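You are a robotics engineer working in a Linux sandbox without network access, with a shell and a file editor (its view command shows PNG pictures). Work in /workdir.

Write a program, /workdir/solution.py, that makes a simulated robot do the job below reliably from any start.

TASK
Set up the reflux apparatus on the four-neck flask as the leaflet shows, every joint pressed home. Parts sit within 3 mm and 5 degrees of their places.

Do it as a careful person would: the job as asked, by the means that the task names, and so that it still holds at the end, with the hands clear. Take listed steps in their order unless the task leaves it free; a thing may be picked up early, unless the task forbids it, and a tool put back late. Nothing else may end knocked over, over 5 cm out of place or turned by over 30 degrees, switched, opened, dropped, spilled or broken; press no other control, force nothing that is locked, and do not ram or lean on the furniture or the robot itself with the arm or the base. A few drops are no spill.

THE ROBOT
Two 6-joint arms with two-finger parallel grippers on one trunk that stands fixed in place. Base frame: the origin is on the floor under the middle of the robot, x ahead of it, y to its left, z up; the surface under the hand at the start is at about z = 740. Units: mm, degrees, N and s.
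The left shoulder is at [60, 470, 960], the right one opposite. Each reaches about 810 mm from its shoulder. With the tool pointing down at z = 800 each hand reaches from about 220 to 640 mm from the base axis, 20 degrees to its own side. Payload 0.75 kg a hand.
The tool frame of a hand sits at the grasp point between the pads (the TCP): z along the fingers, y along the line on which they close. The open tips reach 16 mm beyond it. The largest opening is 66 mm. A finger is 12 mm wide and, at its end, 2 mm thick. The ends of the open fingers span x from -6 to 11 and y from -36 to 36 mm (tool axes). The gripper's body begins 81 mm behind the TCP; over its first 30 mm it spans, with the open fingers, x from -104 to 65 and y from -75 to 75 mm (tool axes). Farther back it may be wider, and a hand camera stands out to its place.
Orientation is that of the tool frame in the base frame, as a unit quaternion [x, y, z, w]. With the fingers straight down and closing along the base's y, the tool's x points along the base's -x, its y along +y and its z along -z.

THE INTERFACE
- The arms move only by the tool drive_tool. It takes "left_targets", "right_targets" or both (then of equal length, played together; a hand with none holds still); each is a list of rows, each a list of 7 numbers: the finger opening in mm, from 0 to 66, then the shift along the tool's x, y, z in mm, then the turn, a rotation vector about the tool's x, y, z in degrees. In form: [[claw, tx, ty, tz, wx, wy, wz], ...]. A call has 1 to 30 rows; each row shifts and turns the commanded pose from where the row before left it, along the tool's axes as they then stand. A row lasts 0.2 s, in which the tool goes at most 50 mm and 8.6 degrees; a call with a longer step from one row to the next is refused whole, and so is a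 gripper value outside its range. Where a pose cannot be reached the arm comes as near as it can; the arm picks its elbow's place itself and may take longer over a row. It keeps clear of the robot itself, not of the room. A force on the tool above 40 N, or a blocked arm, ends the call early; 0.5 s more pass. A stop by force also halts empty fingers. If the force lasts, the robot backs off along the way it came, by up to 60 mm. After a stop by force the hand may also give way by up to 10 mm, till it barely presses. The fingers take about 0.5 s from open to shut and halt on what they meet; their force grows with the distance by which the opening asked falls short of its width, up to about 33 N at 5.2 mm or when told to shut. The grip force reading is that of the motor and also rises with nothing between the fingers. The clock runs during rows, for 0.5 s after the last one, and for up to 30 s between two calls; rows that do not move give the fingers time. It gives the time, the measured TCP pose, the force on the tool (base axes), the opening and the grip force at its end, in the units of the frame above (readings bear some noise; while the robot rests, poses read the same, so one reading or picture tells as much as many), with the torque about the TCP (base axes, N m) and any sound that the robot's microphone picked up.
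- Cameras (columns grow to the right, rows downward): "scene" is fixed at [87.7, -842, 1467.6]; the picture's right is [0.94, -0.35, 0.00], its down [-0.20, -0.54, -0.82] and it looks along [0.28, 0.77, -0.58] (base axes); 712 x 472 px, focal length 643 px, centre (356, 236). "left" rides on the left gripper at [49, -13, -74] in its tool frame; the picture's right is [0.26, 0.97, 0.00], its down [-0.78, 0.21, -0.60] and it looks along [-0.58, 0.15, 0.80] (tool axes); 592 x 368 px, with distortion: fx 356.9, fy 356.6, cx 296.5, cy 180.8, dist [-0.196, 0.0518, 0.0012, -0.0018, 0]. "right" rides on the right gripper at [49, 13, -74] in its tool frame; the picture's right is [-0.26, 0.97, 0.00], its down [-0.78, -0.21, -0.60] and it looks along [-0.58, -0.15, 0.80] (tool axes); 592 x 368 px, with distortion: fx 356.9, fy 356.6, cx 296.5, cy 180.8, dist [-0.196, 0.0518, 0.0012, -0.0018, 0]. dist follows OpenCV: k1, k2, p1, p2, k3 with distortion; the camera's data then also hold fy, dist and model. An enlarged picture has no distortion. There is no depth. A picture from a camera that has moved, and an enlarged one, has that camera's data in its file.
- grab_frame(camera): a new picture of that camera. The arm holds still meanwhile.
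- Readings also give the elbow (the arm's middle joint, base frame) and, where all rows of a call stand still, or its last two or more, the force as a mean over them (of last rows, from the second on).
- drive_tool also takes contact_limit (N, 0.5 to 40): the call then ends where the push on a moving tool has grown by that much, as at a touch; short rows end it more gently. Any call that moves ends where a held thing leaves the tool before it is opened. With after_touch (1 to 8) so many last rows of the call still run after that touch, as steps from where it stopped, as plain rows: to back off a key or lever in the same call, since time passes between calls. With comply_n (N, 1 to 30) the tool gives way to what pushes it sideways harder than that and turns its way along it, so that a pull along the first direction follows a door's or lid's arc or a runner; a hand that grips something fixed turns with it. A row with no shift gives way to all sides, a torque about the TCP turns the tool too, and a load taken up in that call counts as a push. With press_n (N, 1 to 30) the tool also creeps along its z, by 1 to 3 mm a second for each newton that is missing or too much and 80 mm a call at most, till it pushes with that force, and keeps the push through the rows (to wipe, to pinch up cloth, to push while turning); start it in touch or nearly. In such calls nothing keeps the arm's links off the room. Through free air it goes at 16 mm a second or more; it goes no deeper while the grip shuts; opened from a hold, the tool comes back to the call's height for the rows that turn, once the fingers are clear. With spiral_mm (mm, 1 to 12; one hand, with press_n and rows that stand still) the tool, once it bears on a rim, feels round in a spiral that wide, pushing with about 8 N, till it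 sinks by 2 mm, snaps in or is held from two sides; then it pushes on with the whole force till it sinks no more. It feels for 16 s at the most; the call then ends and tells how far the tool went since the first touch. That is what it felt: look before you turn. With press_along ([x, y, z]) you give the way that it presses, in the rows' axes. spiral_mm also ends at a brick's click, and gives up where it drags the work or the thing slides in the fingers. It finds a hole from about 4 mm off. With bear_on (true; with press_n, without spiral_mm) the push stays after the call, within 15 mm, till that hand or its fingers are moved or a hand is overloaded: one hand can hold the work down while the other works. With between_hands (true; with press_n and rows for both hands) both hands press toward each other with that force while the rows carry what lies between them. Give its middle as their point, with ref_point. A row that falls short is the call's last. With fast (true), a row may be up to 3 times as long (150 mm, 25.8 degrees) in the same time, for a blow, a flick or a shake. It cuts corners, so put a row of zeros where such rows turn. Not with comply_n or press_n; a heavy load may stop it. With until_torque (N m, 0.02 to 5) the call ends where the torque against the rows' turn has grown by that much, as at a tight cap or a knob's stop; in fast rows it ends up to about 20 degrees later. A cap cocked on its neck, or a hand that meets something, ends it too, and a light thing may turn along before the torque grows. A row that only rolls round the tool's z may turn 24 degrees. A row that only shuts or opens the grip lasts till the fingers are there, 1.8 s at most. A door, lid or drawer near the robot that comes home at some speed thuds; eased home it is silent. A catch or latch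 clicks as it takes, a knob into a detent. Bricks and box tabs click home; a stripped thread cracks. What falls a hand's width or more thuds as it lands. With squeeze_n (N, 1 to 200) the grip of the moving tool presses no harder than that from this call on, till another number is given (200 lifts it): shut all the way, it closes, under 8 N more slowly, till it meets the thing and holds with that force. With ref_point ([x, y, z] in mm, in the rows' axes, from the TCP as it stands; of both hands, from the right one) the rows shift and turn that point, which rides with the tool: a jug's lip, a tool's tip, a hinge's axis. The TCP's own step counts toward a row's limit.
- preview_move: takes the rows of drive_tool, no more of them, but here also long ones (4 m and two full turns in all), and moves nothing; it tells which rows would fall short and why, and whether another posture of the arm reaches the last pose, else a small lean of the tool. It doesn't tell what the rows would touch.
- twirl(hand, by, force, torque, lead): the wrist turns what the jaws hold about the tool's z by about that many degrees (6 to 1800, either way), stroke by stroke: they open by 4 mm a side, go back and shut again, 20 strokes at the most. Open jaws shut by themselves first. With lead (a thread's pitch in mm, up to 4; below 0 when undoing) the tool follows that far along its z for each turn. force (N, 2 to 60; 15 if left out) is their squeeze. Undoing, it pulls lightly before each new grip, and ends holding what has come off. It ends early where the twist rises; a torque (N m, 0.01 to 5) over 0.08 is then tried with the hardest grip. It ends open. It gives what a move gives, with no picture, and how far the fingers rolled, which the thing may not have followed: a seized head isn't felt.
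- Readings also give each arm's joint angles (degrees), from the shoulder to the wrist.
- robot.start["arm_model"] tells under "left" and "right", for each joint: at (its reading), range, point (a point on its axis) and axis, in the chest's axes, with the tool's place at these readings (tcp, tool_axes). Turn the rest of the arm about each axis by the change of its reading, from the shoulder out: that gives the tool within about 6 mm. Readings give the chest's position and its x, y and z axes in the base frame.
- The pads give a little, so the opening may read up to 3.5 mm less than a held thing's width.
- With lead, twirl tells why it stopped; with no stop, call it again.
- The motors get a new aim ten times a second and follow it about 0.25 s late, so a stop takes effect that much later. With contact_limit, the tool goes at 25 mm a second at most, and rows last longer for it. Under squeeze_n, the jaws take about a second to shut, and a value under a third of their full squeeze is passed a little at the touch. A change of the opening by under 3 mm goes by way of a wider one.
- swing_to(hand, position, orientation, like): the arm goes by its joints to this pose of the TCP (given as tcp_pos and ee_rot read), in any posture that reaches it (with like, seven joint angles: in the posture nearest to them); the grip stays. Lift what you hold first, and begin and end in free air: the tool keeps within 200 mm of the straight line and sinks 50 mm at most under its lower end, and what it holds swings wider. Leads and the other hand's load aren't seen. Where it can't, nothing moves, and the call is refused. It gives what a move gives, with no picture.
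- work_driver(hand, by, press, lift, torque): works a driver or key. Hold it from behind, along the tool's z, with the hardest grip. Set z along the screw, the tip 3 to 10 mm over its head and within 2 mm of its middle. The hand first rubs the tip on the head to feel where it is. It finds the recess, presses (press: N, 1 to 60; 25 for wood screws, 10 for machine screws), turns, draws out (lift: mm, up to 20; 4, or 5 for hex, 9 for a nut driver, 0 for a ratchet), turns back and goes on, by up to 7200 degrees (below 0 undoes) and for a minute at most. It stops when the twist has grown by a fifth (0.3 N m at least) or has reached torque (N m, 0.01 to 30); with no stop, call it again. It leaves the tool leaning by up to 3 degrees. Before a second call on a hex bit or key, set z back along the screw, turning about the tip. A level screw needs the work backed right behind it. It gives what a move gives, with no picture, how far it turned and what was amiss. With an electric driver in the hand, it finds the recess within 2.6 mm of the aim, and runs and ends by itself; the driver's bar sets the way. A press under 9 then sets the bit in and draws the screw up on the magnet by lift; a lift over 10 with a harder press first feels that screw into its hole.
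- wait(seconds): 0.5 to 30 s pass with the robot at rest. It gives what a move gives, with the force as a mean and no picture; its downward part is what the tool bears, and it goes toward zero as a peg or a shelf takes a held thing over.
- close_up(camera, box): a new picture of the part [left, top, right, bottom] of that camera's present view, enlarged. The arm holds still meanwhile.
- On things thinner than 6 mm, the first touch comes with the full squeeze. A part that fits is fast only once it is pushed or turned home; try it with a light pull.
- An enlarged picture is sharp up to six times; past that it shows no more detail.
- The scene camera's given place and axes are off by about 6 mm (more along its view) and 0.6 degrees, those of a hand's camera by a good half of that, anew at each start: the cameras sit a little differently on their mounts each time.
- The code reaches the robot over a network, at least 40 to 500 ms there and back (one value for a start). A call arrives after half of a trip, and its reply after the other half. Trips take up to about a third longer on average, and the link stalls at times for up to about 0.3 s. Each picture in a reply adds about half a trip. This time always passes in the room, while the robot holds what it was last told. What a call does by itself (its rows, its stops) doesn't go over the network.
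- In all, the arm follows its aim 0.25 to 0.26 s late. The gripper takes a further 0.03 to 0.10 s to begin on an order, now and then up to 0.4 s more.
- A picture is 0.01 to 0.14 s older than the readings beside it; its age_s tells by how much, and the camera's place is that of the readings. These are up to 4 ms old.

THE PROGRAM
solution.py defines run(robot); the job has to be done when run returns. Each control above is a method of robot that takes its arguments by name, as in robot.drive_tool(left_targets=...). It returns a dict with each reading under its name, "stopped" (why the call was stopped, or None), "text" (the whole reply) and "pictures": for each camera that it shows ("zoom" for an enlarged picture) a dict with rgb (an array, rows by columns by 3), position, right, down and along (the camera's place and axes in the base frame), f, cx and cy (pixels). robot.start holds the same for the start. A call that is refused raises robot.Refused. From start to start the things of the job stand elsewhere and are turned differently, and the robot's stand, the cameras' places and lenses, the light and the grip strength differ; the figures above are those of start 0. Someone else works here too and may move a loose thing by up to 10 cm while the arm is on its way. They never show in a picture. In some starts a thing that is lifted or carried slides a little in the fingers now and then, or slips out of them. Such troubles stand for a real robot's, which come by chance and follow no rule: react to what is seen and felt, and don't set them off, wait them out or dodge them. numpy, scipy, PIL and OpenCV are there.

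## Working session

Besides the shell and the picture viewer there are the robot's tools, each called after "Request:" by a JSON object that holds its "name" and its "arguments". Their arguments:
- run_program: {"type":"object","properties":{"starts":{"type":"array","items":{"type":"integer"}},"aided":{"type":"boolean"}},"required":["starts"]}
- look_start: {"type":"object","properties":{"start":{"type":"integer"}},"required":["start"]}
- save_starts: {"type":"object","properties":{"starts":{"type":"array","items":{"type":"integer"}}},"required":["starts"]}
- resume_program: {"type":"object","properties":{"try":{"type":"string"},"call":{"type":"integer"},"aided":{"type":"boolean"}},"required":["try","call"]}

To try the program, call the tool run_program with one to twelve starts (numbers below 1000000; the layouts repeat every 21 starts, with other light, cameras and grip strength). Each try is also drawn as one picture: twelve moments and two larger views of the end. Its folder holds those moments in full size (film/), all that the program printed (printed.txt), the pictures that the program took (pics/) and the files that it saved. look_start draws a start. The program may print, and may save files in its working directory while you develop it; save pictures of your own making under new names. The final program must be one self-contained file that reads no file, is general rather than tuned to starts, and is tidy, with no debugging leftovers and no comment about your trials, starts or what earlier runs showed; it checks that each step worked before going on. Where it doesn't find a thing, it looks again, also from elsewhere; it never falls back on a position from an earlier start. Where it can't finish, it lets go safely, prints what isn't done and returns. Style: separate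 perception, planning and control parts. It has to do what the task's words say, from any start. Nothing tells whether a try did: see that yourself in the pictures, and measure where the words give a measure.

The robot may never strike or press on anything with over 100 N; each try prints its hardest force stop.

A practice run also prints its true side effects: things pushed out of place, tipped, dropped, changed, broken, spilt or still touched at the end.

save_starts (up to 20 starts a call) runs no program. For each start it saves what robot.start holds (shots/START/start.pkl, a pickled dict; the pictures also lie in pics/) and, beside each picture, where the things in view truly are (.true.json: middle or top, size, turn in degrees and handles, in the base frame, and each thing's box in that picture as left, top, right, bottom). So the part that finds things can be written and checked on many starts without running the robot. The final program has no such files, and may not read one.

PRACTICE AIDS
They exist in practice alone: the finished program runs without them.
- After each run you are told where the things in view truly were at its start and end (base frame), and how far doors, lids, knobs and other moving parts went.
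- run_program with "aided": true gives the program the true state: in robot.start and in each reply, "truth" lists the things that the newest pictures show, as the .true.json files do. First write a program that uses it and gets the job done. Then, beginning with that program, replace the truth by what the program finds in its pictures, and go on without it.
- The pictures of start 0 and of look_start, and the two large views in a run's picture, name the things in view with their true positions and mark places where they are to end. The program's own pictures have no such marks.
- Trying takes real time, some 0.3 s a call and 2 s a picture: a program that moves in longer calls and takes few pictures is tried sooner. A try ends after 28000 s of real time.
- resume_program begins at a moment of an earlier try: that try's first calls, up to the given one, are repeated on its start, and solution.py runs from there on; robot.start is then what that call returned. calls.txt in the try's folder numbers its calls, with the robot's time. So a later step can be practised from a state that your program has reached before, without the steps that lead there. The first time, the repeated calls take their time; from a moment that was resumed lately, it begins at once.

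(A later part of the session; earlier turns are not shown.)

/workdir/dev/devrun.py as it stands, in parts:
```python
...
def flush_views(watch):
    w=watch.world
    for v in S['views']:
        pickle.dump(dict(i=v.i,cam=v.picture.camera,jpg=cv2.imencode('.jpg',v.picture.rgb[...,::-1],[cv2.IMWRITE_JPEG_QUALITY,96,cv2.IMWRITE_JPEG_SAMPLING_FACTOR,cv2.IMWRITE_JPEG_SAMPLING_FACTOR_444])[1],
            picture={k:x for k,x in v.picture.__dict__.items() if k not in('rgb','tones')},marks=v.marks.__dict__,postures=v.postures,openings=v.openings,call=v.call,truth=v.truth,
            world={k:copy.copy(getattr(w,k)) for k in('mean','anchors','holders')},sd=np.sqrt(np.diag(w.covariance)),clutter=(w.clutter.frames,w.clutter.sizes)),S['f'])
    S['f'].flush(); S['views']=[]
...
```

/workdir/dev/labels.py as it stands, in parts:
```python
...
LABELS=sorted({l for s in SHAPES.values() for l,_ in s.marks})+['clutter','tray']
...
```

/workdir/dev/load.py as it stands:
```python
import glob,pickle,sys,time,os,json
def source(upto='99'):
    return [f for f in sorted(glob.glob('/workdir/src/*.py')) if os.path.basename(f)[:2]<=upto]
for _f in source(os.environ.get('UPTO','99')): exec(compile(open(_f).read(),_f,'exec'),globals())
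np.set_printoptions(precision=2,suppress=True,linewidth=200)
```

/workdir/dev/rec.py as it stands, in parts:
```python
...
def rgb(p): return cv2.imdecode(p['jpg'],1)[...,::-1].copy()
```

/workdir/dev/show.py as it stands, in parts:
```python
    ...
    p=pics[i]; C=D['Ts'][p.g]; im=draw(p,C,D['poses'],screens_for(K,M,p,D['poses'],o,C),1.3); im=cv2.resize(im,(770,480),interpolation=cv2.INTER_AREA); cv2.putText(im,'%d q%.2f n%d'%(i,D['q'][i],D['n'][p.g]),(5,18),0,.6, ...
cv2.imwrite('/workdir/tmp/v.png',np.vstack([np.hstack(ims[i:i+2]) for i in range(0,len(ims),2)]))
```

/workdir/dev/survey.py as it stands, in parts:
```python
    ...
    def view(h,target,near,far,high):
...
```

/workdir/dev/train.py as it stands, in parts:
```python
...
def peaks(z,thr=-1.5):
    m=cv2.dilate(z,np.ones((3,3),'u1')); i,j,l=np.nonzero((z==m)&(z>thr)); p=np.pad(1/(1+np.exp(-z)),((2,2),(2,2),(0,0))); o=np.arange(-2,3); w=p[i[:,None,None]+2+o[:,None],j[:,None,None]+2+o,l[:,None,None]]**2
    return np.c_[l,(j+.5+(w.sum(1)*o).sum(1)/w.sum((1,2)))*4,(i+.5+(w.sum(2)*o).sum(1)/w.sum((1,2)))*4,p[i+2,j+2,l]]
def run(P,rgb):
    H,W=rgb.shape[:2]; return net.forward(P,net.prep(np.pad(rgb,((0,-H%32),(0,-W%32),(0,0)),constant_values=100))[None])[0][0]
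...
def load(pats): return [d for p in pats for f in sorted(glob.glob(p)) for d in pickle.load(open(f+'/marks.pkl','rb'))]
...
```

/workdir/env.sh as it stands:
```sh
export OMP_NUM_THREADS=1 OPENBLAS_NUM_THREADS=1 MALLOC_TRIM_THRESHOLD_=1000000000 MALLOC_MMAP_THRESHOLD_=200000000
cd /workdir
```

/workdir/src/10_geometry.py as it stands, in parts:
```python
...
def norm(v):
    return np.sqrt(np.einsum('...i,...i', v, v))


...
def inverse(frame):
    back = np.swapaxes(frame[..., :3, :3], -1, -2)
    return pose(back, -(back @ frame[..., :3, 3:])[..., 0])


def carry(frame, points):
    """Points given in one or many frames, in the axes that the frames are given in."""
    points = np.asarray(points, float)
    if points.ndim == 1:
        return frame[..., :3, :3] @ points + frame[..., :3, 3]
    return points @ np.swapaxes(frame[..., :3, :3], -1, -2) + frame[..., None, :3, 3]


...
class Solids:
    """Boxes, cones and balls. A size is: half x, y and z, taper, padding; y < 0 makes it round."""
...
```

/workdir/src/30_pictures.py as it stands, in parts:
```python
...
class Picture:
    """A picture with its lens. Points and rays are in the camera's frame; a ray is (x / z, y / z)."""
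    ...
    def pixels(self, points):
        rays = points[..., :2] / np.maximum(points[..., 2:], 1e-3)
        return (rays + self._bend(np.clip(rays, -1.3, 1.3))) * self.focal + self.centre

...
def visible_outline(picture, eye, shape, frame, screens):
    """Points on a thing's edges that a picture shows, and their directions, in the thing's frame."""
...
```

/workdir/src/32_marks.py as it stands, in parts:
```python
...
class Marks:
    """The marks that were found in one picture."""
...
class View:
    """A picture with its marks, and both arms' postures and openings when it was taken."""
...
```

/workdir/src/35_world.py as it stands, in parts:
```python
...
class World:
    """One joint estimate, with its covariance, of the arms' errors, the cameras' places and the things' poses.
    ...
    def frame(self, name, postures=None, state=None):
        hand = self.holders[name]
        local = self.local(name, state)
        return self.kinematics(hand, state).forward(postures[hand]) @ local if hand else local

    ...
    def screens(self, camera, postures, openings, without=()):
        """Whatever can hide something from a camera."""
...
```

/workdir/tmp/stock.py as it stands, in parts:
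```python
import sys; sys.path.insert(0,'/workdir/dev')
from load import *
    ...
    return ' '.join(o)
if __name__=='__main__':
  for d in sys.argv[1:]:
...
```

```bash
. /workdir/env.sh; head -90 runs/021_start2016/log.txt | cut -c1-220; tail -2 runs/021_start2016/log.txt; cat > dev/look.py <<'E'
"""python3 dev/look.py run i j k ...: views with the estimate and the found marks drawn in"""
import sys; sys.path.insert(0,'/workdir/dev')
from load import *
import rec
def read(d):
    start,V=rec.read(d+'/views.pkl'); w=World(start); return w,V
def restore(w,v):
    for k,x in v['world'].items(): setattr(w,k,copy.copy(x))
    w.clutter=Solids(*v['clutter']); p=Picture.__new__(Picture); p.__dict__.update(v['picture']); p.rgb=rec.rgb(v)
    return View(p,Marks(**v['marks']),v['postures'],v['openings'])
def draw(w,view,k=1.3,outline=True):
    p=view.picture; im=cv2.resize(p.rgb[...,::-1],None,fx=k,fy=k,interpolation=cv2.INTER_CUBIC); eye=w.eye(p.camera,view.postures); sc=w.screens(p.camera,view.postures,view.openings)
    for n in w.anchors if outline else ():
        F=w.frame(n,view.postures); pts,_=visible_outline(p,eye,SHAPES[n],F,sc)
        for u in p.pixels(carry(inverse(eye)@F,pts))*k if len(pts) else (): cv2.circle(im,(int(u[0]*8-4),int(u[1]*8-4)),6,(0,255,0),-1,cv2.LINE_AA,3)
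    m=view.marks
    for l,r,s,lv in zip(m.labels,m.rays,m.scores,m.levels):
        if s>.4:
            u=p.pixels(np.r_[r,1])*k; c=(0,0,255) if lv==1 else (255,0,255); cv2.drawMarker(im,(int(u[0]),int(u[1])),c,0,7)
            if lv==1: cv2.putText(im,LABELS[l][:2]+LABELS[l].split()[-1][:2],(int(u[0])+4,int(u[1])),0,.35,c,1)
    return im
if __name__=='__main__':
    d=glob.glob('/workdir/runs/'+sys.argv[1]+'*')[0] if '/' not in sys.argv[1] else sys.argv[1]; w,V=read(d); V={v['i']:v for v in V}; ims=[]
    for a in sys.argv[2:]:
        i=int(a.rstrip('r')); im=draw(w,restore(w,V[i]),outline=a[-1]!='r'); im=cv2.resize(im,(770,480),interpolation=cv2.INTER_AREA); cv2.putText(im,'%d %s'%(i,V[i]['cam']),(5,18),0,.6,(0,0,255),2); ims.append(im)
    ims+=[ims[0]*0]*(len(ims)%2); cv2.imwrite('/workdir/tmp/v.png',np.vstack([np.hstack(ims[i:i+2]) for i in range(0,len(ims),2)]))
E
```

```text
   0    0   0  survey
   6    9   1    look_at [(6, 'left')]
   8   12   2    look_at [(7, 'left')]
  10   15   2    look_at [(8, 'left')]
  12   19   2    look_at [(9, 'left')]
  16   31   2    look_at [(10, 'right')]
  19   39   2    look_at [(11, 'right')]
  21   44   3    look_at [(12, 'right')]
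  23   46   3    look_at [(13, 'right')]
  25   54   3   take_stock v8,9,10,11,12,13
  25   54  13    lacks ['condenser'] sept[0, 0, 0] adap[0, 0, 0] funn[0, 1, 2] ther[0, 0, -2] stop[0, 0, 0] dryi[0, 0, -1] gauge [-5.  0.  0.]
  25   54  13   find adapter,septum,condenser,funnel,drying tube,stopper,thermometer,holder,rack,leaflet v8,9,10,11,12,13
  27   69  14     look_at [(14, 'left')]
  31   80  17     look_at [(16, 'right')]
  34   85  20     look_at [(18, 'left')]
  36   91  22     look_at [(19, 'left')]
  38  100  25     look_at [(20, 'right')]
  41  107  28     look_at [(22, 'right')]
  44  113  30     look_at [(24, 'left')]
  46  118  33     look_at [(25, 'right')]
  49  124  36     look_at [(27, 'right')]
  51  130  38     look_at [(28, 'right')]
  54  136  42     look_at [(30, 'right')]
  56  144  45     look_at [(31, 'right')]
  59  150  48     look_at [(33, 'left')]
  61  155  51     look_at [(34, 'left')]
  64  165  55     look_at [(36, 'left')]
  64  165  59    !! the condenser cannot be found
  67  165  60  find condenser v37,38,39
  69  174  60    look_at [(40, 'left')]
  72  179  61    look_at [(42, 'right')]
  74  185  62    look_at [(43, 'left')]
  77  191  63    look_at [(45, 'left')]
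  77  191  64   cond[-1, 2, 1] gauge [-4.  1.  0.]
  82  201  72   in_the_way None
  82  201  73  pick adapter <r h46 a0 o50 m14.6 stan [426, -276, 740] q[27, 27, 106, 2, 44, 50]>
  86  221  73     track adapter False v49 [(3, 0, 1)] adap[0, 0, 0] gauge [-5.  1. -0.]
  87  221  74     track adapter False v49,50 [(3, 0, 1), (3, 0, 3)] adap[0, 0, 0] gauge [-5.  1. -0.]
  90  221  74    find adapter v49,50,51,52,53
  93  226  74      look_at [(54, 'right')]
  97  235  75      look_at [(56, 'right')]
  99  238  76      look_at [(57, 'right')]
 103  247  77      look_at [(59, 'right')]
 105  252  78      look_at [(60, 'right')]
 108  257  79      look_at [(62, 'left')]
 110  261  80      look_at [(63, 'right')]
 111  261  81     adap[1, 0, -1] gauge [-5.  1.  0.]
 111  261  81    !! the adapter was not where it had been
 115  267  84  pick adapter <r h48 a-40 o50 m14.5 stan [426, -276, 740] q[9, 36, 101, 45, 62, 46]>
 120  282  84     track adapter True v68 [(3, 2, 1)] adap[1, -2, -1] gauge [-5.  1. -0.]
 120  282  84    find holder,condenser v68
 123  289  85      look_at [(69, 'right')]
 126  294  85      look_at [(71, 'left')]
 129  297  86      look_at [(73, 'left')]
 131  301  87      look_at [(74, 'right')]
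 132  301  89     cond[-1, 0, 1] gauge [-4.  1. -0.]
 132  301  89    !! things near the adapter are not where they had been
 136  306  92  pick adapter <r h48 a-40 o50 m14.5 stan [426, -277, 740] q[11, 25, 126, 83, 34, 48]>
 141  325  92     track adapter True v79 [(3, 3, 0)] adap[0, -1, 0] gauge [-5.  1. -0.]
 143  327  93     track adapter False v80 [(3, 1, 0)] adap[0, -1, 0] gauge [-5.  1. -0.]
 144  327  93     track adapter False v80,81 [(3, 1, 0), (2, 0, 0)] adap[0, -1, 0] gauge [-5.  1. -0.]
 147  327  93    find adapter v80,81,82,83,84
 150  334  94      look_at [(85, 'right')]
 153  337  94      look_at [(87, 'right')]
 156  347  95      look_at [(88, 'right')]
 157  347  96     adap[1, 0, 0] gauge [-4.  2. -0.]
 157  347  96    !! the adapter was not where it had been
 161  352  98  pick adapter <r h48 a55 o50 m14.0 stan [427, -276, 739] q[38, 28, 141, 33, -47, -6]>
 164  361  99     track adapter False v93 [(2, 0, 0)] adap[1, 0, 0] gauge [-4.  2. -0.]
 165  361  99     track adapter False v93,94 [(2, 0, 0), (3, 0, 3)] adap[1, 0, 0] gauge [-4.  2. -0.]
 168  361  99    find adapter v93,94,95,96,97
 171  368 100      look_at [(98, 'right')]
 172  368 100     adap[1, 0, -1] gauge [-4.  2. -0.]
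 172  368 100    !! the adapter was not where it had been
 177  377 103  pick adapter <r h58 a40 o50 m13.2 stan [427, -276, 739] q[16, 47, 77, 24, 88, -151]>
 180  387 104     track adapter False v103 [(2, 1, 0)] adap[1, 0, 0] gauge [-4.  2. -0.]
 181  387 104     track adapter True v103,104 [(2, 1, 0), (3, 1, 2)] adap[1, 0, -1] gauge [-4.  2. -0.]
 181  387 104    find stopper v103,104
 184  395 104      look_at [(105, 'right')]
 187  398 105      look_at [(107, 'right')]
 189  403 106      look_at [(108, 'right')]
 190  403 106     stop[0, 0, -2] gauge [-4.  2. -1.]
 190  403 106    !! things near the adapter are not where they had been
 194  408 109  pick adapter <r h48 a-40 o50 m13.0 stan [427, -276, 739] q[9, 36, 102, 46, 62, 46]>
 198  419 109     track adapter True v113 [(3, 3, 0)] adap[0, -1, 0] gauge [-4.  2. -1.]
 198  419 109    find holder,condenser v113
 201  425 110      look_at [(114, 'right')]
 204  430 110      look_at [(116, 'left')]
 207  433 111      look_at [(118, 'left')]
 209  437 112      look_at [(119, 'right')]
 399  757 190   !! the condenser cannot be found
 402  771 191 end pics 239
```

```bash
. /workdir/env.sh; python3 dev/look.py 021 49 50 80 68 4 5 6 14; grep recall tmp/a.log
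```

```text
2000 355 0.747 recall 0.674 median 2.04 p90 4.33 false/pic 16.50
4000 913 0.704 recall 0.739 median 1.97 p90 4.36 false/pic 17.71
6001 1459 0.676 recall 0.734 median 1.88 p90 4.21 false/pic 15.44
8001 1891 0.666 recall 0.761 median 1.87 p90 4.25 false/pic 15.57
10001 2150 0.649 recall 0.751 median 1.81 p90 4.19 false/pic 13.40
12000 2438 0.635 recall 0.764 median 1.73 p90 4.20 false/pic 13.50
14000 2706 0.614 recall 0.785 median 1.70 p90 4.30 false/pic 11.87
16000 2981 0.591 recall 0.795 median 1.68 p90 4.03 false/pic 11.01
```

View /workdir/tmp/v.png

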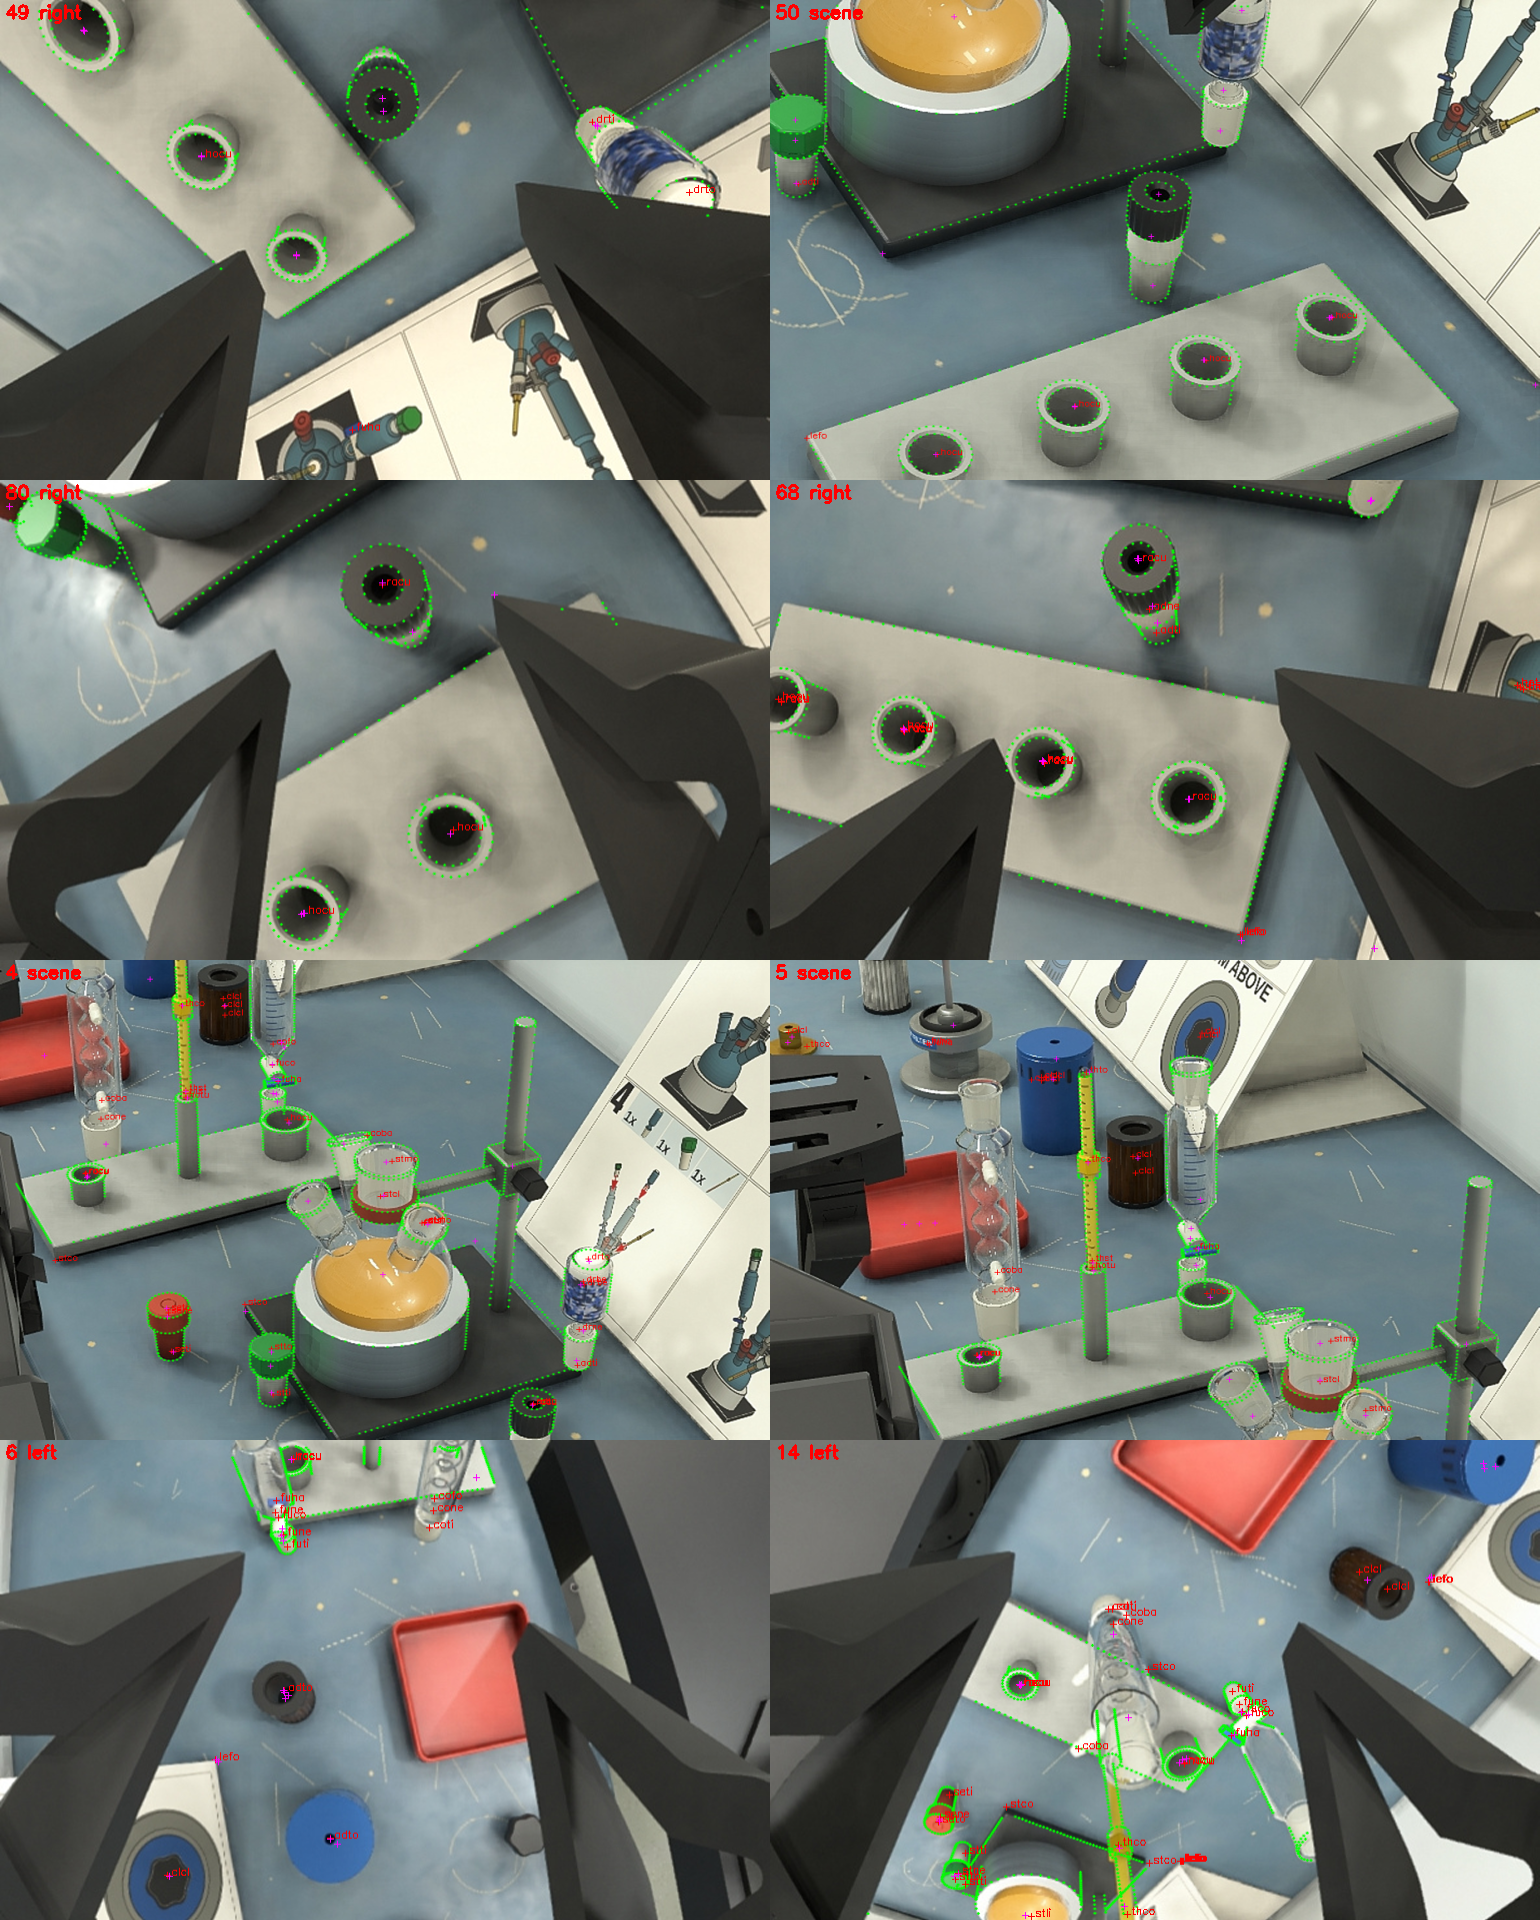

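```bash
. /workdir/env.sh; cat dev/train.py dev/net.py
```

```text
import sys; sys.path.insert(0,'/workdir/dev')
import numpy as np,cv2,pickle,glob,time,json,os,net
from labels import LABELS
cv2.setNumThreads(1); NL=len(LABELS); S=192; G=S//4
FLIP=np.array([LABELS.index(l.replace('left','@').replace('right','left').replace('@','right')) if l.startswith('leaflet') else i for i,l in enumerate(LABELS)])
SIGMA=np.array([2. if l in('clutter','tray') else 1.4 if l.startswith('leaflet') or l in('stand liquid','thermometer stem') else 1. for l in LABELS])
PICK=np.array([.15 if l in('clutter','tray') else .25 if l.startswith('leaflet') else .3 if l.startswith(('rack','holder')) or 'corner' in l else .5 if l.startswith('stand') and l[6:] not in('side','mouth') else .75 if l.startswith(('funnel','condenser')) else 1 for l in LABELS])
def sample(d,rng):
    im=cv2.imdecode(d['jpg'],1); M=d['marks']; w=M[:,4]*PICK[M[:,0].astype(int)]*(M[:,3]>.33)*np.minimum(M[:,3],1.5); H,W=im.shape[:2]
    if w.sum()>0 and rng.random()<.88:
        m=M[rng.choice(len(M),p=w/w.sum())]; z=np.clip(m[3]*np.exp(rng.normal(-.03,.22)),.5,2.6*np.exp(-abs(rng.normal(0,.3))))/m[3]; c=m[1:3]+rng.uniform(-70,70,2)/z
    else: z=np.exp(rng.normal(-.15,.3)); c=rng.uniform([40,40],[W-40,H-40])
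    a=rng.uniform(-np.pi,np.pi) if rng.random()<.5 else rng.normal(0,.15); f=rng.random()<.5; R=np.array([[np.cos(a),-np.sin(a)],[np.sin(a),np.cos(a)]])@(np.diag([-1 if f else 1,1])+rng.normal(0,.03,(2,2)))*z
    if z<.75: im=cv2.GaussianBlur(im,(0,0),.42*np.sqrt(1/z**2-1))
    t=S/2-R@c; im=cv2.warpAffine(im,np.c_[R,t+R@[.5,.5]-.5],(S,S),flags=cv2.INTER_CUBIC,borderValue=(100,100,100))[...,::-1].astype('f4')
    U=M[:,1:3]@R.T+t; vis=M[:,4]>0
    if rng.random()<.25:
        for _ in range(rng.integers(1,3)):
            p=rng.uniform(20,S-20,2); a=rng.uniform(0,7); e=np.array([np.cos(a),np.sin(a)]); n=e[::-1]*[1,-1]; b=rng.uniform(3,14); mask=np.zeros((S,S),'u1'); sp=rng.uniform(20,80)
            cv2.fillPoly(mask,[np.array([p+b*n,p-b*n,p+300*e-sp*n,p+300*e+sp*n]).astype(int)],255,cv2.LINE_AA); al=cv2.GaussianBlur(mask,(0,0),.6).astype('f4')[...,None]/255
            im=im*(1-al)+al*np.float32(rng.uniform(20,75)); u=np.clip(U,0,S-1).astype(int); vis&=mask[u[:,1],u[:,0]]==0
    s=rng.uniform(.75,1.25); C=(s*np.eye(3)+(1-s)/3+rng.normal(0,.025,(3,3)))*np.exp(rng.normal(0,.05,(3,1))+rng.normal(0,.2)); im=cv2.transform(im,C.astype('f4'))+np.float32(rng.normal(0,7))
    if rng.random()<.3: im=cv2.GaussianBlur(im,(0,0),rng.uniform(.4,1.))
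    elif rng.random()<.3: im=cv2.addWeighted(im,1.6,cv2.GaussianBlur(im,(0,0),1.2),-.6,0)
    o=rng.integers(0,64,2); im+=NOISE[o[0]:o[0]+S,o[1]:o[1]+S]*np.float32(rng.uniform(0,2.2)**2)
    Y=np.zeros((G,G,NL),'f4'); Wt=np.ones((G,G,NL),'f4'); x=np.arange(G,dtype='f4')+.5
    for m,u,v in sorted(zip(M,U/4,vis),key=lambda t:t[2]):
        if (u<-4).any() or (u>G+4).any(): continue
        l=FLIP[int(m[0])] if f else int(m[0]); g=np.outer(np.exp(-.5*((x-u[1])/SIGMA[l])**2),np.exp(-.5*((x-u[0])/SIGMA[l])**2))
        if v and .36<m[3]*z<3.6 and (u>0).all() and (u<G).all(): Y[...,l]=np.maximum(Y[...,l],g); Wt[...,l][g>.02]=1
        else: Wt[...,l][g>.003]=0
    return net.prep(np.clip(im,0,255)),Y,Wt
NOISE=np.random.default_rng(0).normal(size=(S+64,S+64,3)).astype('f4')
def peaks(z,thr=-1.5):
    m=cv2.dilate(z,np.ones((3,3),'u1')); i,j,l=np.nonzero((z==m)&(z>thr)); p=np.pad(1/(1+np.exp(-z)),((2,2),(2,2),(0,0))); o=np.arange(-2,3); w=p[i[:,None,None]+2+o[:,None],j[:,None,None]+2+o,l[:,None,None]]**2
    return np.c_[l,(j+.5+(w.sum(1)*o).sum(1)/w.sum((1,2)))*4,(i+.5+(w.sum(2)*o).sum(1)/w.sum((1,2)))*4,p[i+2,j+2,l]]
def run(P,rgb):
    H,W=rgb.shape[:2]; return net.forward(P,net.prep(np.pad(rgb,((0,-H%32),(0,-W%32),(0,0)),constant_values=100))[None])[0][0]
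def evaluate(P,V,detail=False):
    E=[];fp=[]
    for d in V:
        K=peaks(run(P,cv2.imdecode(d['jpg'],1)[...,::-1])); M=d['marks']
        for m in M[(M[:,4]>0)&(M[:,3]>.6)&(M[:,3]<2.6)]:
            k=K[K[:,0]==m[0]]; E.append((m[0],np.linalg.norm(k[:,1:3]-m[1:3],axis=1).min() if len(k) else 99))
        for k in K[K[:,3]>.3]:
            m=M[M[:,0]==k[0]]
            if not len(m) or np.linalg.norm(m[:,1:3]-k[1:3],axis=1).min()>8: fp.append(int(k[0]))
    E=np.array(E); part=np.array([not l.startswith(('leaf','clut','tray')) for l in LABELS])[E[:,0].astype(int)]; e=E[part,1]
    if detail:
        for i,l in enumerate(LABELS): x=E[E[:,0]==i,1]; print('%s %d %.2f %.1f fp%d'%(l,len(x),(x<6).mean(),np.median(x[x<6]),fp.count(i)),end=' | ')
    return 'recall %.3f median %.2f p90 %.2f false/pic %.2f'%((e<6).mean(),np.median(e[e<6]),np.percentile(e[e<6],90),len(fp)/len(V))
def load(pats): return [d for p in pats for f in sorted(glob.glob(p)) for d in pickle.load(open(f+'/marks.pkl','rb'))]
if __name__=='__main__':
    cfg=json.loads(sys.argv[1]); rng=np.random.default_rng(int(time.time())); D=load(cfg['train']); V=load(cfg['val'])[::cfg.get('skip',3)]
    w=np.array([d.get('w',1)*(.3+np.sqrt((d['marks'][:,4]*PICK[d['marks'][:,0].astype(int)]*(d['marks'][:,3]>.45)).sum())) for d in D]); w=np.cumsum(w/w.sum())
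    import mmap
    def shared(v): a=np.frombuffer(mmap.mmap(-1,v.nbytes),v.dtype).reshape(v.shape); a[...]=v; return a
    P=pickle.load(open(cfg['init'],'rb')) if 'init' in cfg else net.init(NL,rng); P={k:shared(v) for k,v in P.items()}; count=shared(np.zeros(1,int)); N=cfg['steps']; L=[]; t0=time.time(); print(len(D),len(V),flush=True)
    child=cfg.get('workers',2)>1 and os.fork()==0; rng=np.random.default_rng(os.getpid()); O=net.Opt(P); A={k:v.copy() for k,v in P.items()}; nxt=cfg.get('every',1000)
    while True:
        count+=1; it=int(count[0])
        if it<=N:
            X,Y,Wt=map(np.array,zip(*[sample(D[min(np.searchsorted(w,rng.random()),len(D)-1)],rng) for _ in range(8)]))
            z,back=net.forward({k:v.copy() for k,v in P.items()},X); np.clip(z,-16,16,out=z); np.exp(z,out=z); p=z/(1+z); p-=Y; g=Y*2; g+=1; Wt*=g; np.multiply(p,Wt,out=g)
            if O.t%10==0: L.append(float((g*p).sum()/(Y*Y*Wt).sum()))
            O.step(P,back(g),cfg['lr']*min(it/200,1,.02+(N-it)/(N*cfg.get('decay',.7))),cfg.get('wd',.02))
        if not child:
            if O.t%3==0:
                for k in P: A[k]+=np.float32(max(.02,3/O.t))*(P[k]-A[k])
            if it>=nxt or it>N: print(it,round(time.time()-t0),'%.3f'%np.mean(L or [0]),evaluate(A,V),flush=True); L=[]; pickle.dump(A,open(cfg['out']+'~','wb')); os.rename(cfg['out']+'~',cfg['out']); nxt+=cfg.get('every',1000)
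        if it>N: break
import numpy as np
from scipy.linalg.blas import sgemm
CH=[32,48,64,64]; NB=[1,2,2,2]; OFFS=[(i,j) for i in range(3) for j in range(3)]
def init(nl,rng):
    P={}
    def add(n,k,a,b,g=1.): P[n]=(rng.normal(size=(k*a,b))*g*np.sqrt(2/(k*a))).astype('f4'); P[n+'b']=np.zeros(b,'f4')
    add('stem',9,48,CH[0],.7)
    for l,c in enumerate(CH):
        if l: add(f'down{l}',1,4*CH[l-1],c)
        for b in range(NB[l]): add(f'enc{l}{b}',9,c,c,.4)
    for l in(2,1,0): add(f'up{l}',1,CH[l+1],4*CH[l],.4); add(f'dec{l}',9,CH[l],CH[l],.4)
    add('hid',1,CH[0],96); add('out',1,96,nl,.05); P['outb']-=7; return P
def s2d(x,k): B,H,W,C=x.shape; return x.reshape(B,H//k,k,W//k,k*C).transpose(0,1,3,2,4).reshape(B,H//k,W//k,k*k*C)
def d2s(x,k): B,H,W,C=x.shape; return x.reshape(B,H,W,k,C//k).transpose(0,1,3,2,4).reshape(B,H*k,W*k,C//k//k)
def padded(x,relu):
    B,H,W,C=x.shape; n=B*(H+1)*(W+1); buf=np.zeros((n+2*(W+2),C),'f4'); v=buf[W+2:W+2+n].reshape(B,H+1,W+1,C)[:,:H,:W]
    if relu: np.maximum(x,0,out=v)
    else: v[:]=x
    return buf,v
def shifted_gemm(buf,Ws,shape):
    B,H,W=shape; n=B*(H+1)*(W+1); Y=np.empty((n,Ws.shape[2]),'f4'); offs=[i*(W+1)+j for i,j in OFFS]; WT=[w.T for w in Ws]
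    for a in range(0,n,512):
        y=Y[a:a+512].T; m=y.shape[1]
        for k,o in enumerate(offs): sgemm(1.,WT[k],buf[a+o:a+o+m].T,float(k>0),y,0,0,1)
    return Y.reshape(B,H+1,W+1,-1)[:,:H,:W]
def forward(P,img):
    """returns logits and a function that takes their gradient"""
    G={}
    def c3(n,x,res=True):
        buf,v=padded(x,res); Ws=P[n].reshape(9,x.shape[3],-1); y=shifted_gemm(buf,Ws,x.shape[:3])+P[n+'b']
        if res: y+=x
        def back(g):
            B,H,W,_=g.shape; gb,_=padded(g,False); N=B*(H+1)*(W+1); D=np.zeros_like(Ws); DT=[d.T for d in D]; offs=[i*(W+1)+j for i,j in OFFS]
            for a in range(0,N,512):
                y=gb[W+2+a:W+2+min(a+512,N)].T; m=y.shape[1]
                for k,o in enumerate(offs): sgemm(1.,y,buf[a+o:a+o+m].T,1.,DT[k],0,1,1)
            G[n]=D.reshape(P[n].shape); G[n+'b']=np.ones(len(gb),'f4')@gb
            if res: r=shifted_gemm(gb,np.ascontiguousarray(Ws[::-1].transpose(0,2,1)),x.shape[:3])*(x>0); r+=g; return r
        return y,back
    def c1(n,x):
        a=np.maximum(x,0).reshape(-1,x.shape[3]); y=a@P[n]; y+=P[n+'b']
        def back(g):
            g=g.reshape(len(a),-1); G[n]=a.T@g; G[n+'b']=np.ones(len(g),'f4')@g; r=g@P[n].T; r*=a>0; return r.reshape(x.shape)
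        return y.reshape(*x.shape[:3],-1),back
    K={}; x,K['stem']=c3('stem',s2d(img,4),False); E=[]
    for l in range(4):
        if l: x,K[f'down{l}']=c1(f'down{l}',s2d(x,2))
        for b in range(NB[l]): x,K[f'enc{l}{b}']=c3(f'enc{l}{b}',x)
        E.append(x)
    for l in(2,1,0):
        u,K[f'up{l}']=c1(f'up{l}',x); x,K[f'dec{l}']=c3(f'dec{l}',E[l]+d2s(u,2))
    x,K['hid']=c1('hid',x); x,K['out']=c1('out',x)
    def backward(g):
        g=K['hid'](K['out'](g)); S=[]
        for l in(0,1,2): g=K[f'dec{l}'](g); S.append(g); g=K[f'up{l}'](s2d(g,2))
        for l in(3,2,1,0):
            if l<3: g=g+S[l]
            for b in range(NB[l])[::-1]: g=K[f'enc{l}{b}'](g)
            if l: g=d2s(K[f'down{l}'](g),2)
        K['stem'](g); return G
    return x,backward
def prep(rgb): return (np.sqrt(rgb.astype('f4'))-10)*np.float32(.35)
def orth(G):
    X=G.T if G.shape[0]>G.shape[1] else G; X=X/(np.linalg.norm(X)+1e-12)
    for _ in range(5): A=X@X.T; X=3.4445*X+(-4.775*A+2.0315*A@A)@X
    return X.T if G.shape[0]>G.shape[1] else X
class Opt:
    def __init__(s,P): s.m={k:np.zeros_like(v) for k,v in P.items()}; s.v={k:np.zeros_like(v) for k,v in P.items()}; s.t=0; s.n=None
    def step(s,P,G,lr,wd=.02):
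        s.t+=1; n=np.sqrt(sum(float((g*g).sum()) for g in G.values())); s.n=n if s.n is None else .98*s.n+.02*min(n,2*s.n); c=np.float32(min(1,1.5*s.n/n))
        for k,g in G.items():
            g=g*c
            if g.ndim==2 and k!='out': s.m[k]=.95*s.m[k]+g; P[k]*=np.float32(1-lr*wd); P[k]-=np.float32(lr*max(1,g.shape[1]/g.shape[0])**.5)*orth(g+.95*s.m[k])
            else: s.m[k]=.9*s.m[k]+.1*g; s.v[k]=.995*s.v[k]+.005*g*g; P[k]-=np.float32(lr*.25)*s.m[k]/np.float32(1-.9**s.t)/(np.sqrt(s.v[k]/np.float32(1-.995**s.t))+np.float32(1e-8))
if __name__=='__main__':
    import time; rng=np.random.default_rng(0); P=init(48,rng); P['out']*=20; print(sum(v.size for v in P.values()))
    x=rng.normal(size=(2,64,96,3)).astype('f4'); y,b=forward(P,x); g=rng.normal(size=y.shape).astype('f4'); G=b(g)
    for k in('stem','enc10','down2','up1','dec0','enc31b','hid'):
        d=G[k]/np.linalg.norm(G[k])*.003; f=lambda s:(forward({**P,k:P[k]+s*d},x)[0].astype(float)*g).sum(); print(k,(f(1)-f(-1))/2,(G[k]*d).sum())
    x=rng.normal(size=(8,192,192,3)).astype('f4'); O=Opt(P); t=time.process_time()
    for _ in range(5): y,b=forward(P,x); G=b(y)
    print((time.process_time()-t)/5); t=time.process_time(); O.step(P,G,.01); print(time.process_time()-t)
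```

```bash
. /workdir/env.sh; cat > tmp/ev.py <<'E'
import sys; sys.path.insert(0,'/workdir/dev')
from train import *
P=pickle.load(open(sys.argv[1],'rb')); V=load(sys.argv[2:]); E=[]
for d in V:
    im=cv2.imdecode(d['jpg'],1)[...,::-1]; M=d['marks']; M=M[M[:,4]>0]; r=[]
    for lv in (1,.7,.5):
        K=peaks(run(P,cv2.resize(im,None,fx=lv,fy=lv,interpolation=cv2.INTER_AREA)),-3); K[:,1:3]/=lv
        for m in M:
            k=K[K[:,0]==m[0]]; e=np.linalg.norm(k[:,1:3]-m[1:3],axis=1)*lv; ok=e<6
            E.append((m[0],m[3]*lv,k[ok,3].max() if ok.any() else 0,e.min()/lv/m[3] if ok.any() else np.nan))
E=np.array(E); edges=[.35,.5,.7,1,1.4,1.8,2.4,3.4]
for name in sorted({l.split()[0] for l in LABELS}):
    sel=np.isin(E[:,0],[i for i,l in enumerate(LABELS) if l.startswith(name)])
    print('%-12s'%name,*['%4d %.2f/%.2f %.1f |'%(len(x),(x[:,2]>.2).mean(),np.median(x[:,2]),np.nanmedian(x[:,3])) for a,b in zip(edges,edges[1:]) for x in [E[sel&(E[:,1]>a)&(E[:,1]<b)]]])
x=E[(E[:,1]>.7)&(E[:,1]<2)]
print(*['%s %.2f'%(l,(x[x[:,0]==i,2]>.2).mean()) for i,l in enumerate(LABELS)],sep=', ')
E
python3 -W ignore tmp/ev.py nets/a.pkl "runs/020_start102[04]"; grep recall tmp/a.log | tail -1
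```

```text
adapter       165 0.74/0.59 5.2 |  214 0.86/0.76 2.9 |  198 0.83/0.76 2.2 |   92 0.82/0.76 1.5 |   24 0.83/0.68 1.4 |   11 0.55/0.66 1.3 |    4 0.25/0.00 0.9 |
clutter       197 0.64/0.58 5.8 |  155 0.58/0.47 4.5 |  117 0.48/0.07 4.2 |   24 0.29/0.00 2.8 |    4 0.00/0.00 nan |    3 0.00/0.00 nan |    0 nan/nan nan |
condenser     230 0.36/0.08 6.8 |  403 0.58/0.31 3.8 |  426 0.71/0.47 2.5 |  284 0.69/0.47 1.6 |   76 0.70/0.44 1.6 |   37 0.51/0.21 1.7 |   12 0.17/0.10 1.1 |
drying        187 0.83/0.52 4.0 |  293 0.92/0.71 2.4 |  280 0.96/0.79 1.7 |  151 0.91/0.75 1.5 |   35 0.83/0.54 1.1 |   19 0.53/0.38 1.9 |    7 0.14/0.00 1.5 |
funnel        337 0.51/0.22 4.9 |  539 0.69/0.51 3.1 |  590 0.73/0.54 2.5 |  345 0.68/0.48 2.0 |  108 0.56/0.30 1.9 |   41 0.22/0.00 1.7 |   14 0.07/0.00 1.5 |
holder        155 0.83/0.64 2.6 |  214 0.90/0.78 1.4 |  223 0.92/0.80 0.9 |  115 0.88/0.66 0.8 |   24 0.71/0.26 0.9 |   14 0.71/0.25 1.0 |    4 0.75/0.45 0.8 |
leaflet       225 0.53/0.30 4.2 |  198 0.54/0.34 3.1 |  139 0.59/0.42 2.8 |   39 0.46/0.17 2.3 |   11 0.45/0.19 1.5 |    4 0.00/0.00 2.6 |    1 0.00/0.00 nan |
rack          168 0.67/0.49 3.0 |  227 0.83/0.59 1.6 |  200 0.87/0.65 0.9 |   93 0.89/0.58 0.7 |   20 0.95/0.47 0.7 |   16 1.00/0.46 0.8 |    3 0.67/0.30 1.7 |
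septum        165 0.89/0.72 3.3 |  232 0.91/0.81 2.1 |  219 0.94/0.78 1.6 |  106 0.96/0.71 1.7 |   20 0.80/0.63 1.6 |   11 0.55/0.39 1.3 |    0 nan/nan nan |
stand         541 0.72/0.52 5.1 |  869 0.80/0.68 3.2 |  956 0.85/0.69 2.3 |  583 0.83/0.63 1.9 |  201 0.71/0.51 1.4 |   53 0.45/0.09 1.6 |   15 0.40/0.14 1.1 |
stopper       177 0.82/0.62 3.8 |  263 0.87/0.75 2.8 |  247 0.88/0.70 2.1 |  121 0.79/0.62 2.0 |   25 0.68/0.55 2.1 |   13 0.69/0.50 1.6 |    1 0.00/0.00 nan |
thermometer    73 0.71/0.58 3.8 |  150 0.83/0.75 2.3 |  171 0.91/0.82 1.6 |  136 0.92/0.81 1.0 |   49 0.98/0.76 0.8 |   27 0.93/0.64 0.8 |   10 0.40/0.00 1.1 |
tray           42 0.76/0.67 6.9 |   44 0.61/0.52 6.6 |   39 0.38/0.00 4.2 |   13 0.23/0.00 4.4 |    2 0.00/0.06 1.4 |    3 0.00/0.11 2.3 |    1 0.00/0.08 2.0 |
adapter neck 0.82, adapter tip 0.70, adapter top 0.94, condenser barb 0.79, condenser foot 0.63, condenser neck 0.81, condenser shoulder 0.68, condenser tip 0.72, condenser top 0.48, drying tube beads 0.90, drying tube neck 0.95, drying tube tip 0.94, drying tube top 0.93, funnel cock 0.87, funnel foot 0.57, funnel handle 0.93, funnel neck 0.77, funnel shoulder 0.39, funnel tip 0.83, funnel top 0.58, holder large cup 0.82, holder small cup 0.92, holder tube 0.92, leaflet left foot 0.57, leaflet left head 0.00, leaflet right foot 0.91, leaflet right head 0.00, rack inner cup 0.89, rack outer cup 0.88, septum neck 0.91, septum tip 0.91, septum top 0.98, stand boss 0.80, stand clamp 0.91, stand corner 0.77, stand liquid 0.91, stand mouth 0.93, stand rod 0.46, stand side 0.86, stopper neck 0.85, stopper tip 0.74, stopper top 0.91, thermometer collar 0.98, thermometer stem 0.91, thermometer tip nan, thermometer top 0.84, clutter 0.43, tray 0.32
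16000 2981 0.591 recall 0.795 median 1.68 p90 4.03 false/pic 11.01
```

```bash
cd /workdir; . env.sh; tail -5 tmp/a.log; ps aux | grep train | head; wc -l src/*.py dev/*.py; cat env.sh
```

```text
8001 1891 0.666 recall 0.761 median 1.87 p90 4.25 false/pic 15.57
10001 2150 0.649 recall 0.751 median 1.81 p90 4.19 false/pic 13.40
12000 2438 0.635 recall 0.764 median 1.73 p90 4.20 false/pic 13.50
14000 2706 0.614 recall 0.785 median 1.70 p90 4.30 false/pic 11.87
16000 2981 0.591 recall 0.795 median 1.68 p90 4.03 false/pic 11.01
agent     4503  0.0  0.0   4320  2692 ?        S    21:59   0:00 grep train
    14 src/00_head.py
   166 src/10_geometry.py
   189 src/15_shapes.py
    86 src/20_kinematics.py
    46 src/22_body.py
    88 src/30_pictures.py
   104 src/32_marks.py
   184 src/35_world.py
    97 src/37_search.py
   104 src/38_watch.py
   110 src/40_space.py
   146 src/45_grasps.py
   306 src/47_planner.py
   139 src/60_arm.py
   423 src/70_job.py
  2169 src/95_network.py
    98 dev/ba.py
   104 dev/base.py
    89 dev/devrun.py
   172 dev/edge.py
    66 dev/exp.py
   108 dev/fitthings.py
    27 dev/labels.py
     5 dev/load.py
    26 dev/look.py
    82 dev/net.py
    12 dev/pack.py
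    28 dev/rec.py
   102 dev/sfm.py
     6 dev/show.py
    66 dev/survey.py
    71 dev/train.py
  5433 total
export OMP_NUM_THREADS=1 OPENBLAS_NUM_THREADS=1 MALLOC_TRIM_THRESHOLD_=1000000000 MALLOC_MMAP_THRESHOLD_=200000000
cd /workdir
```

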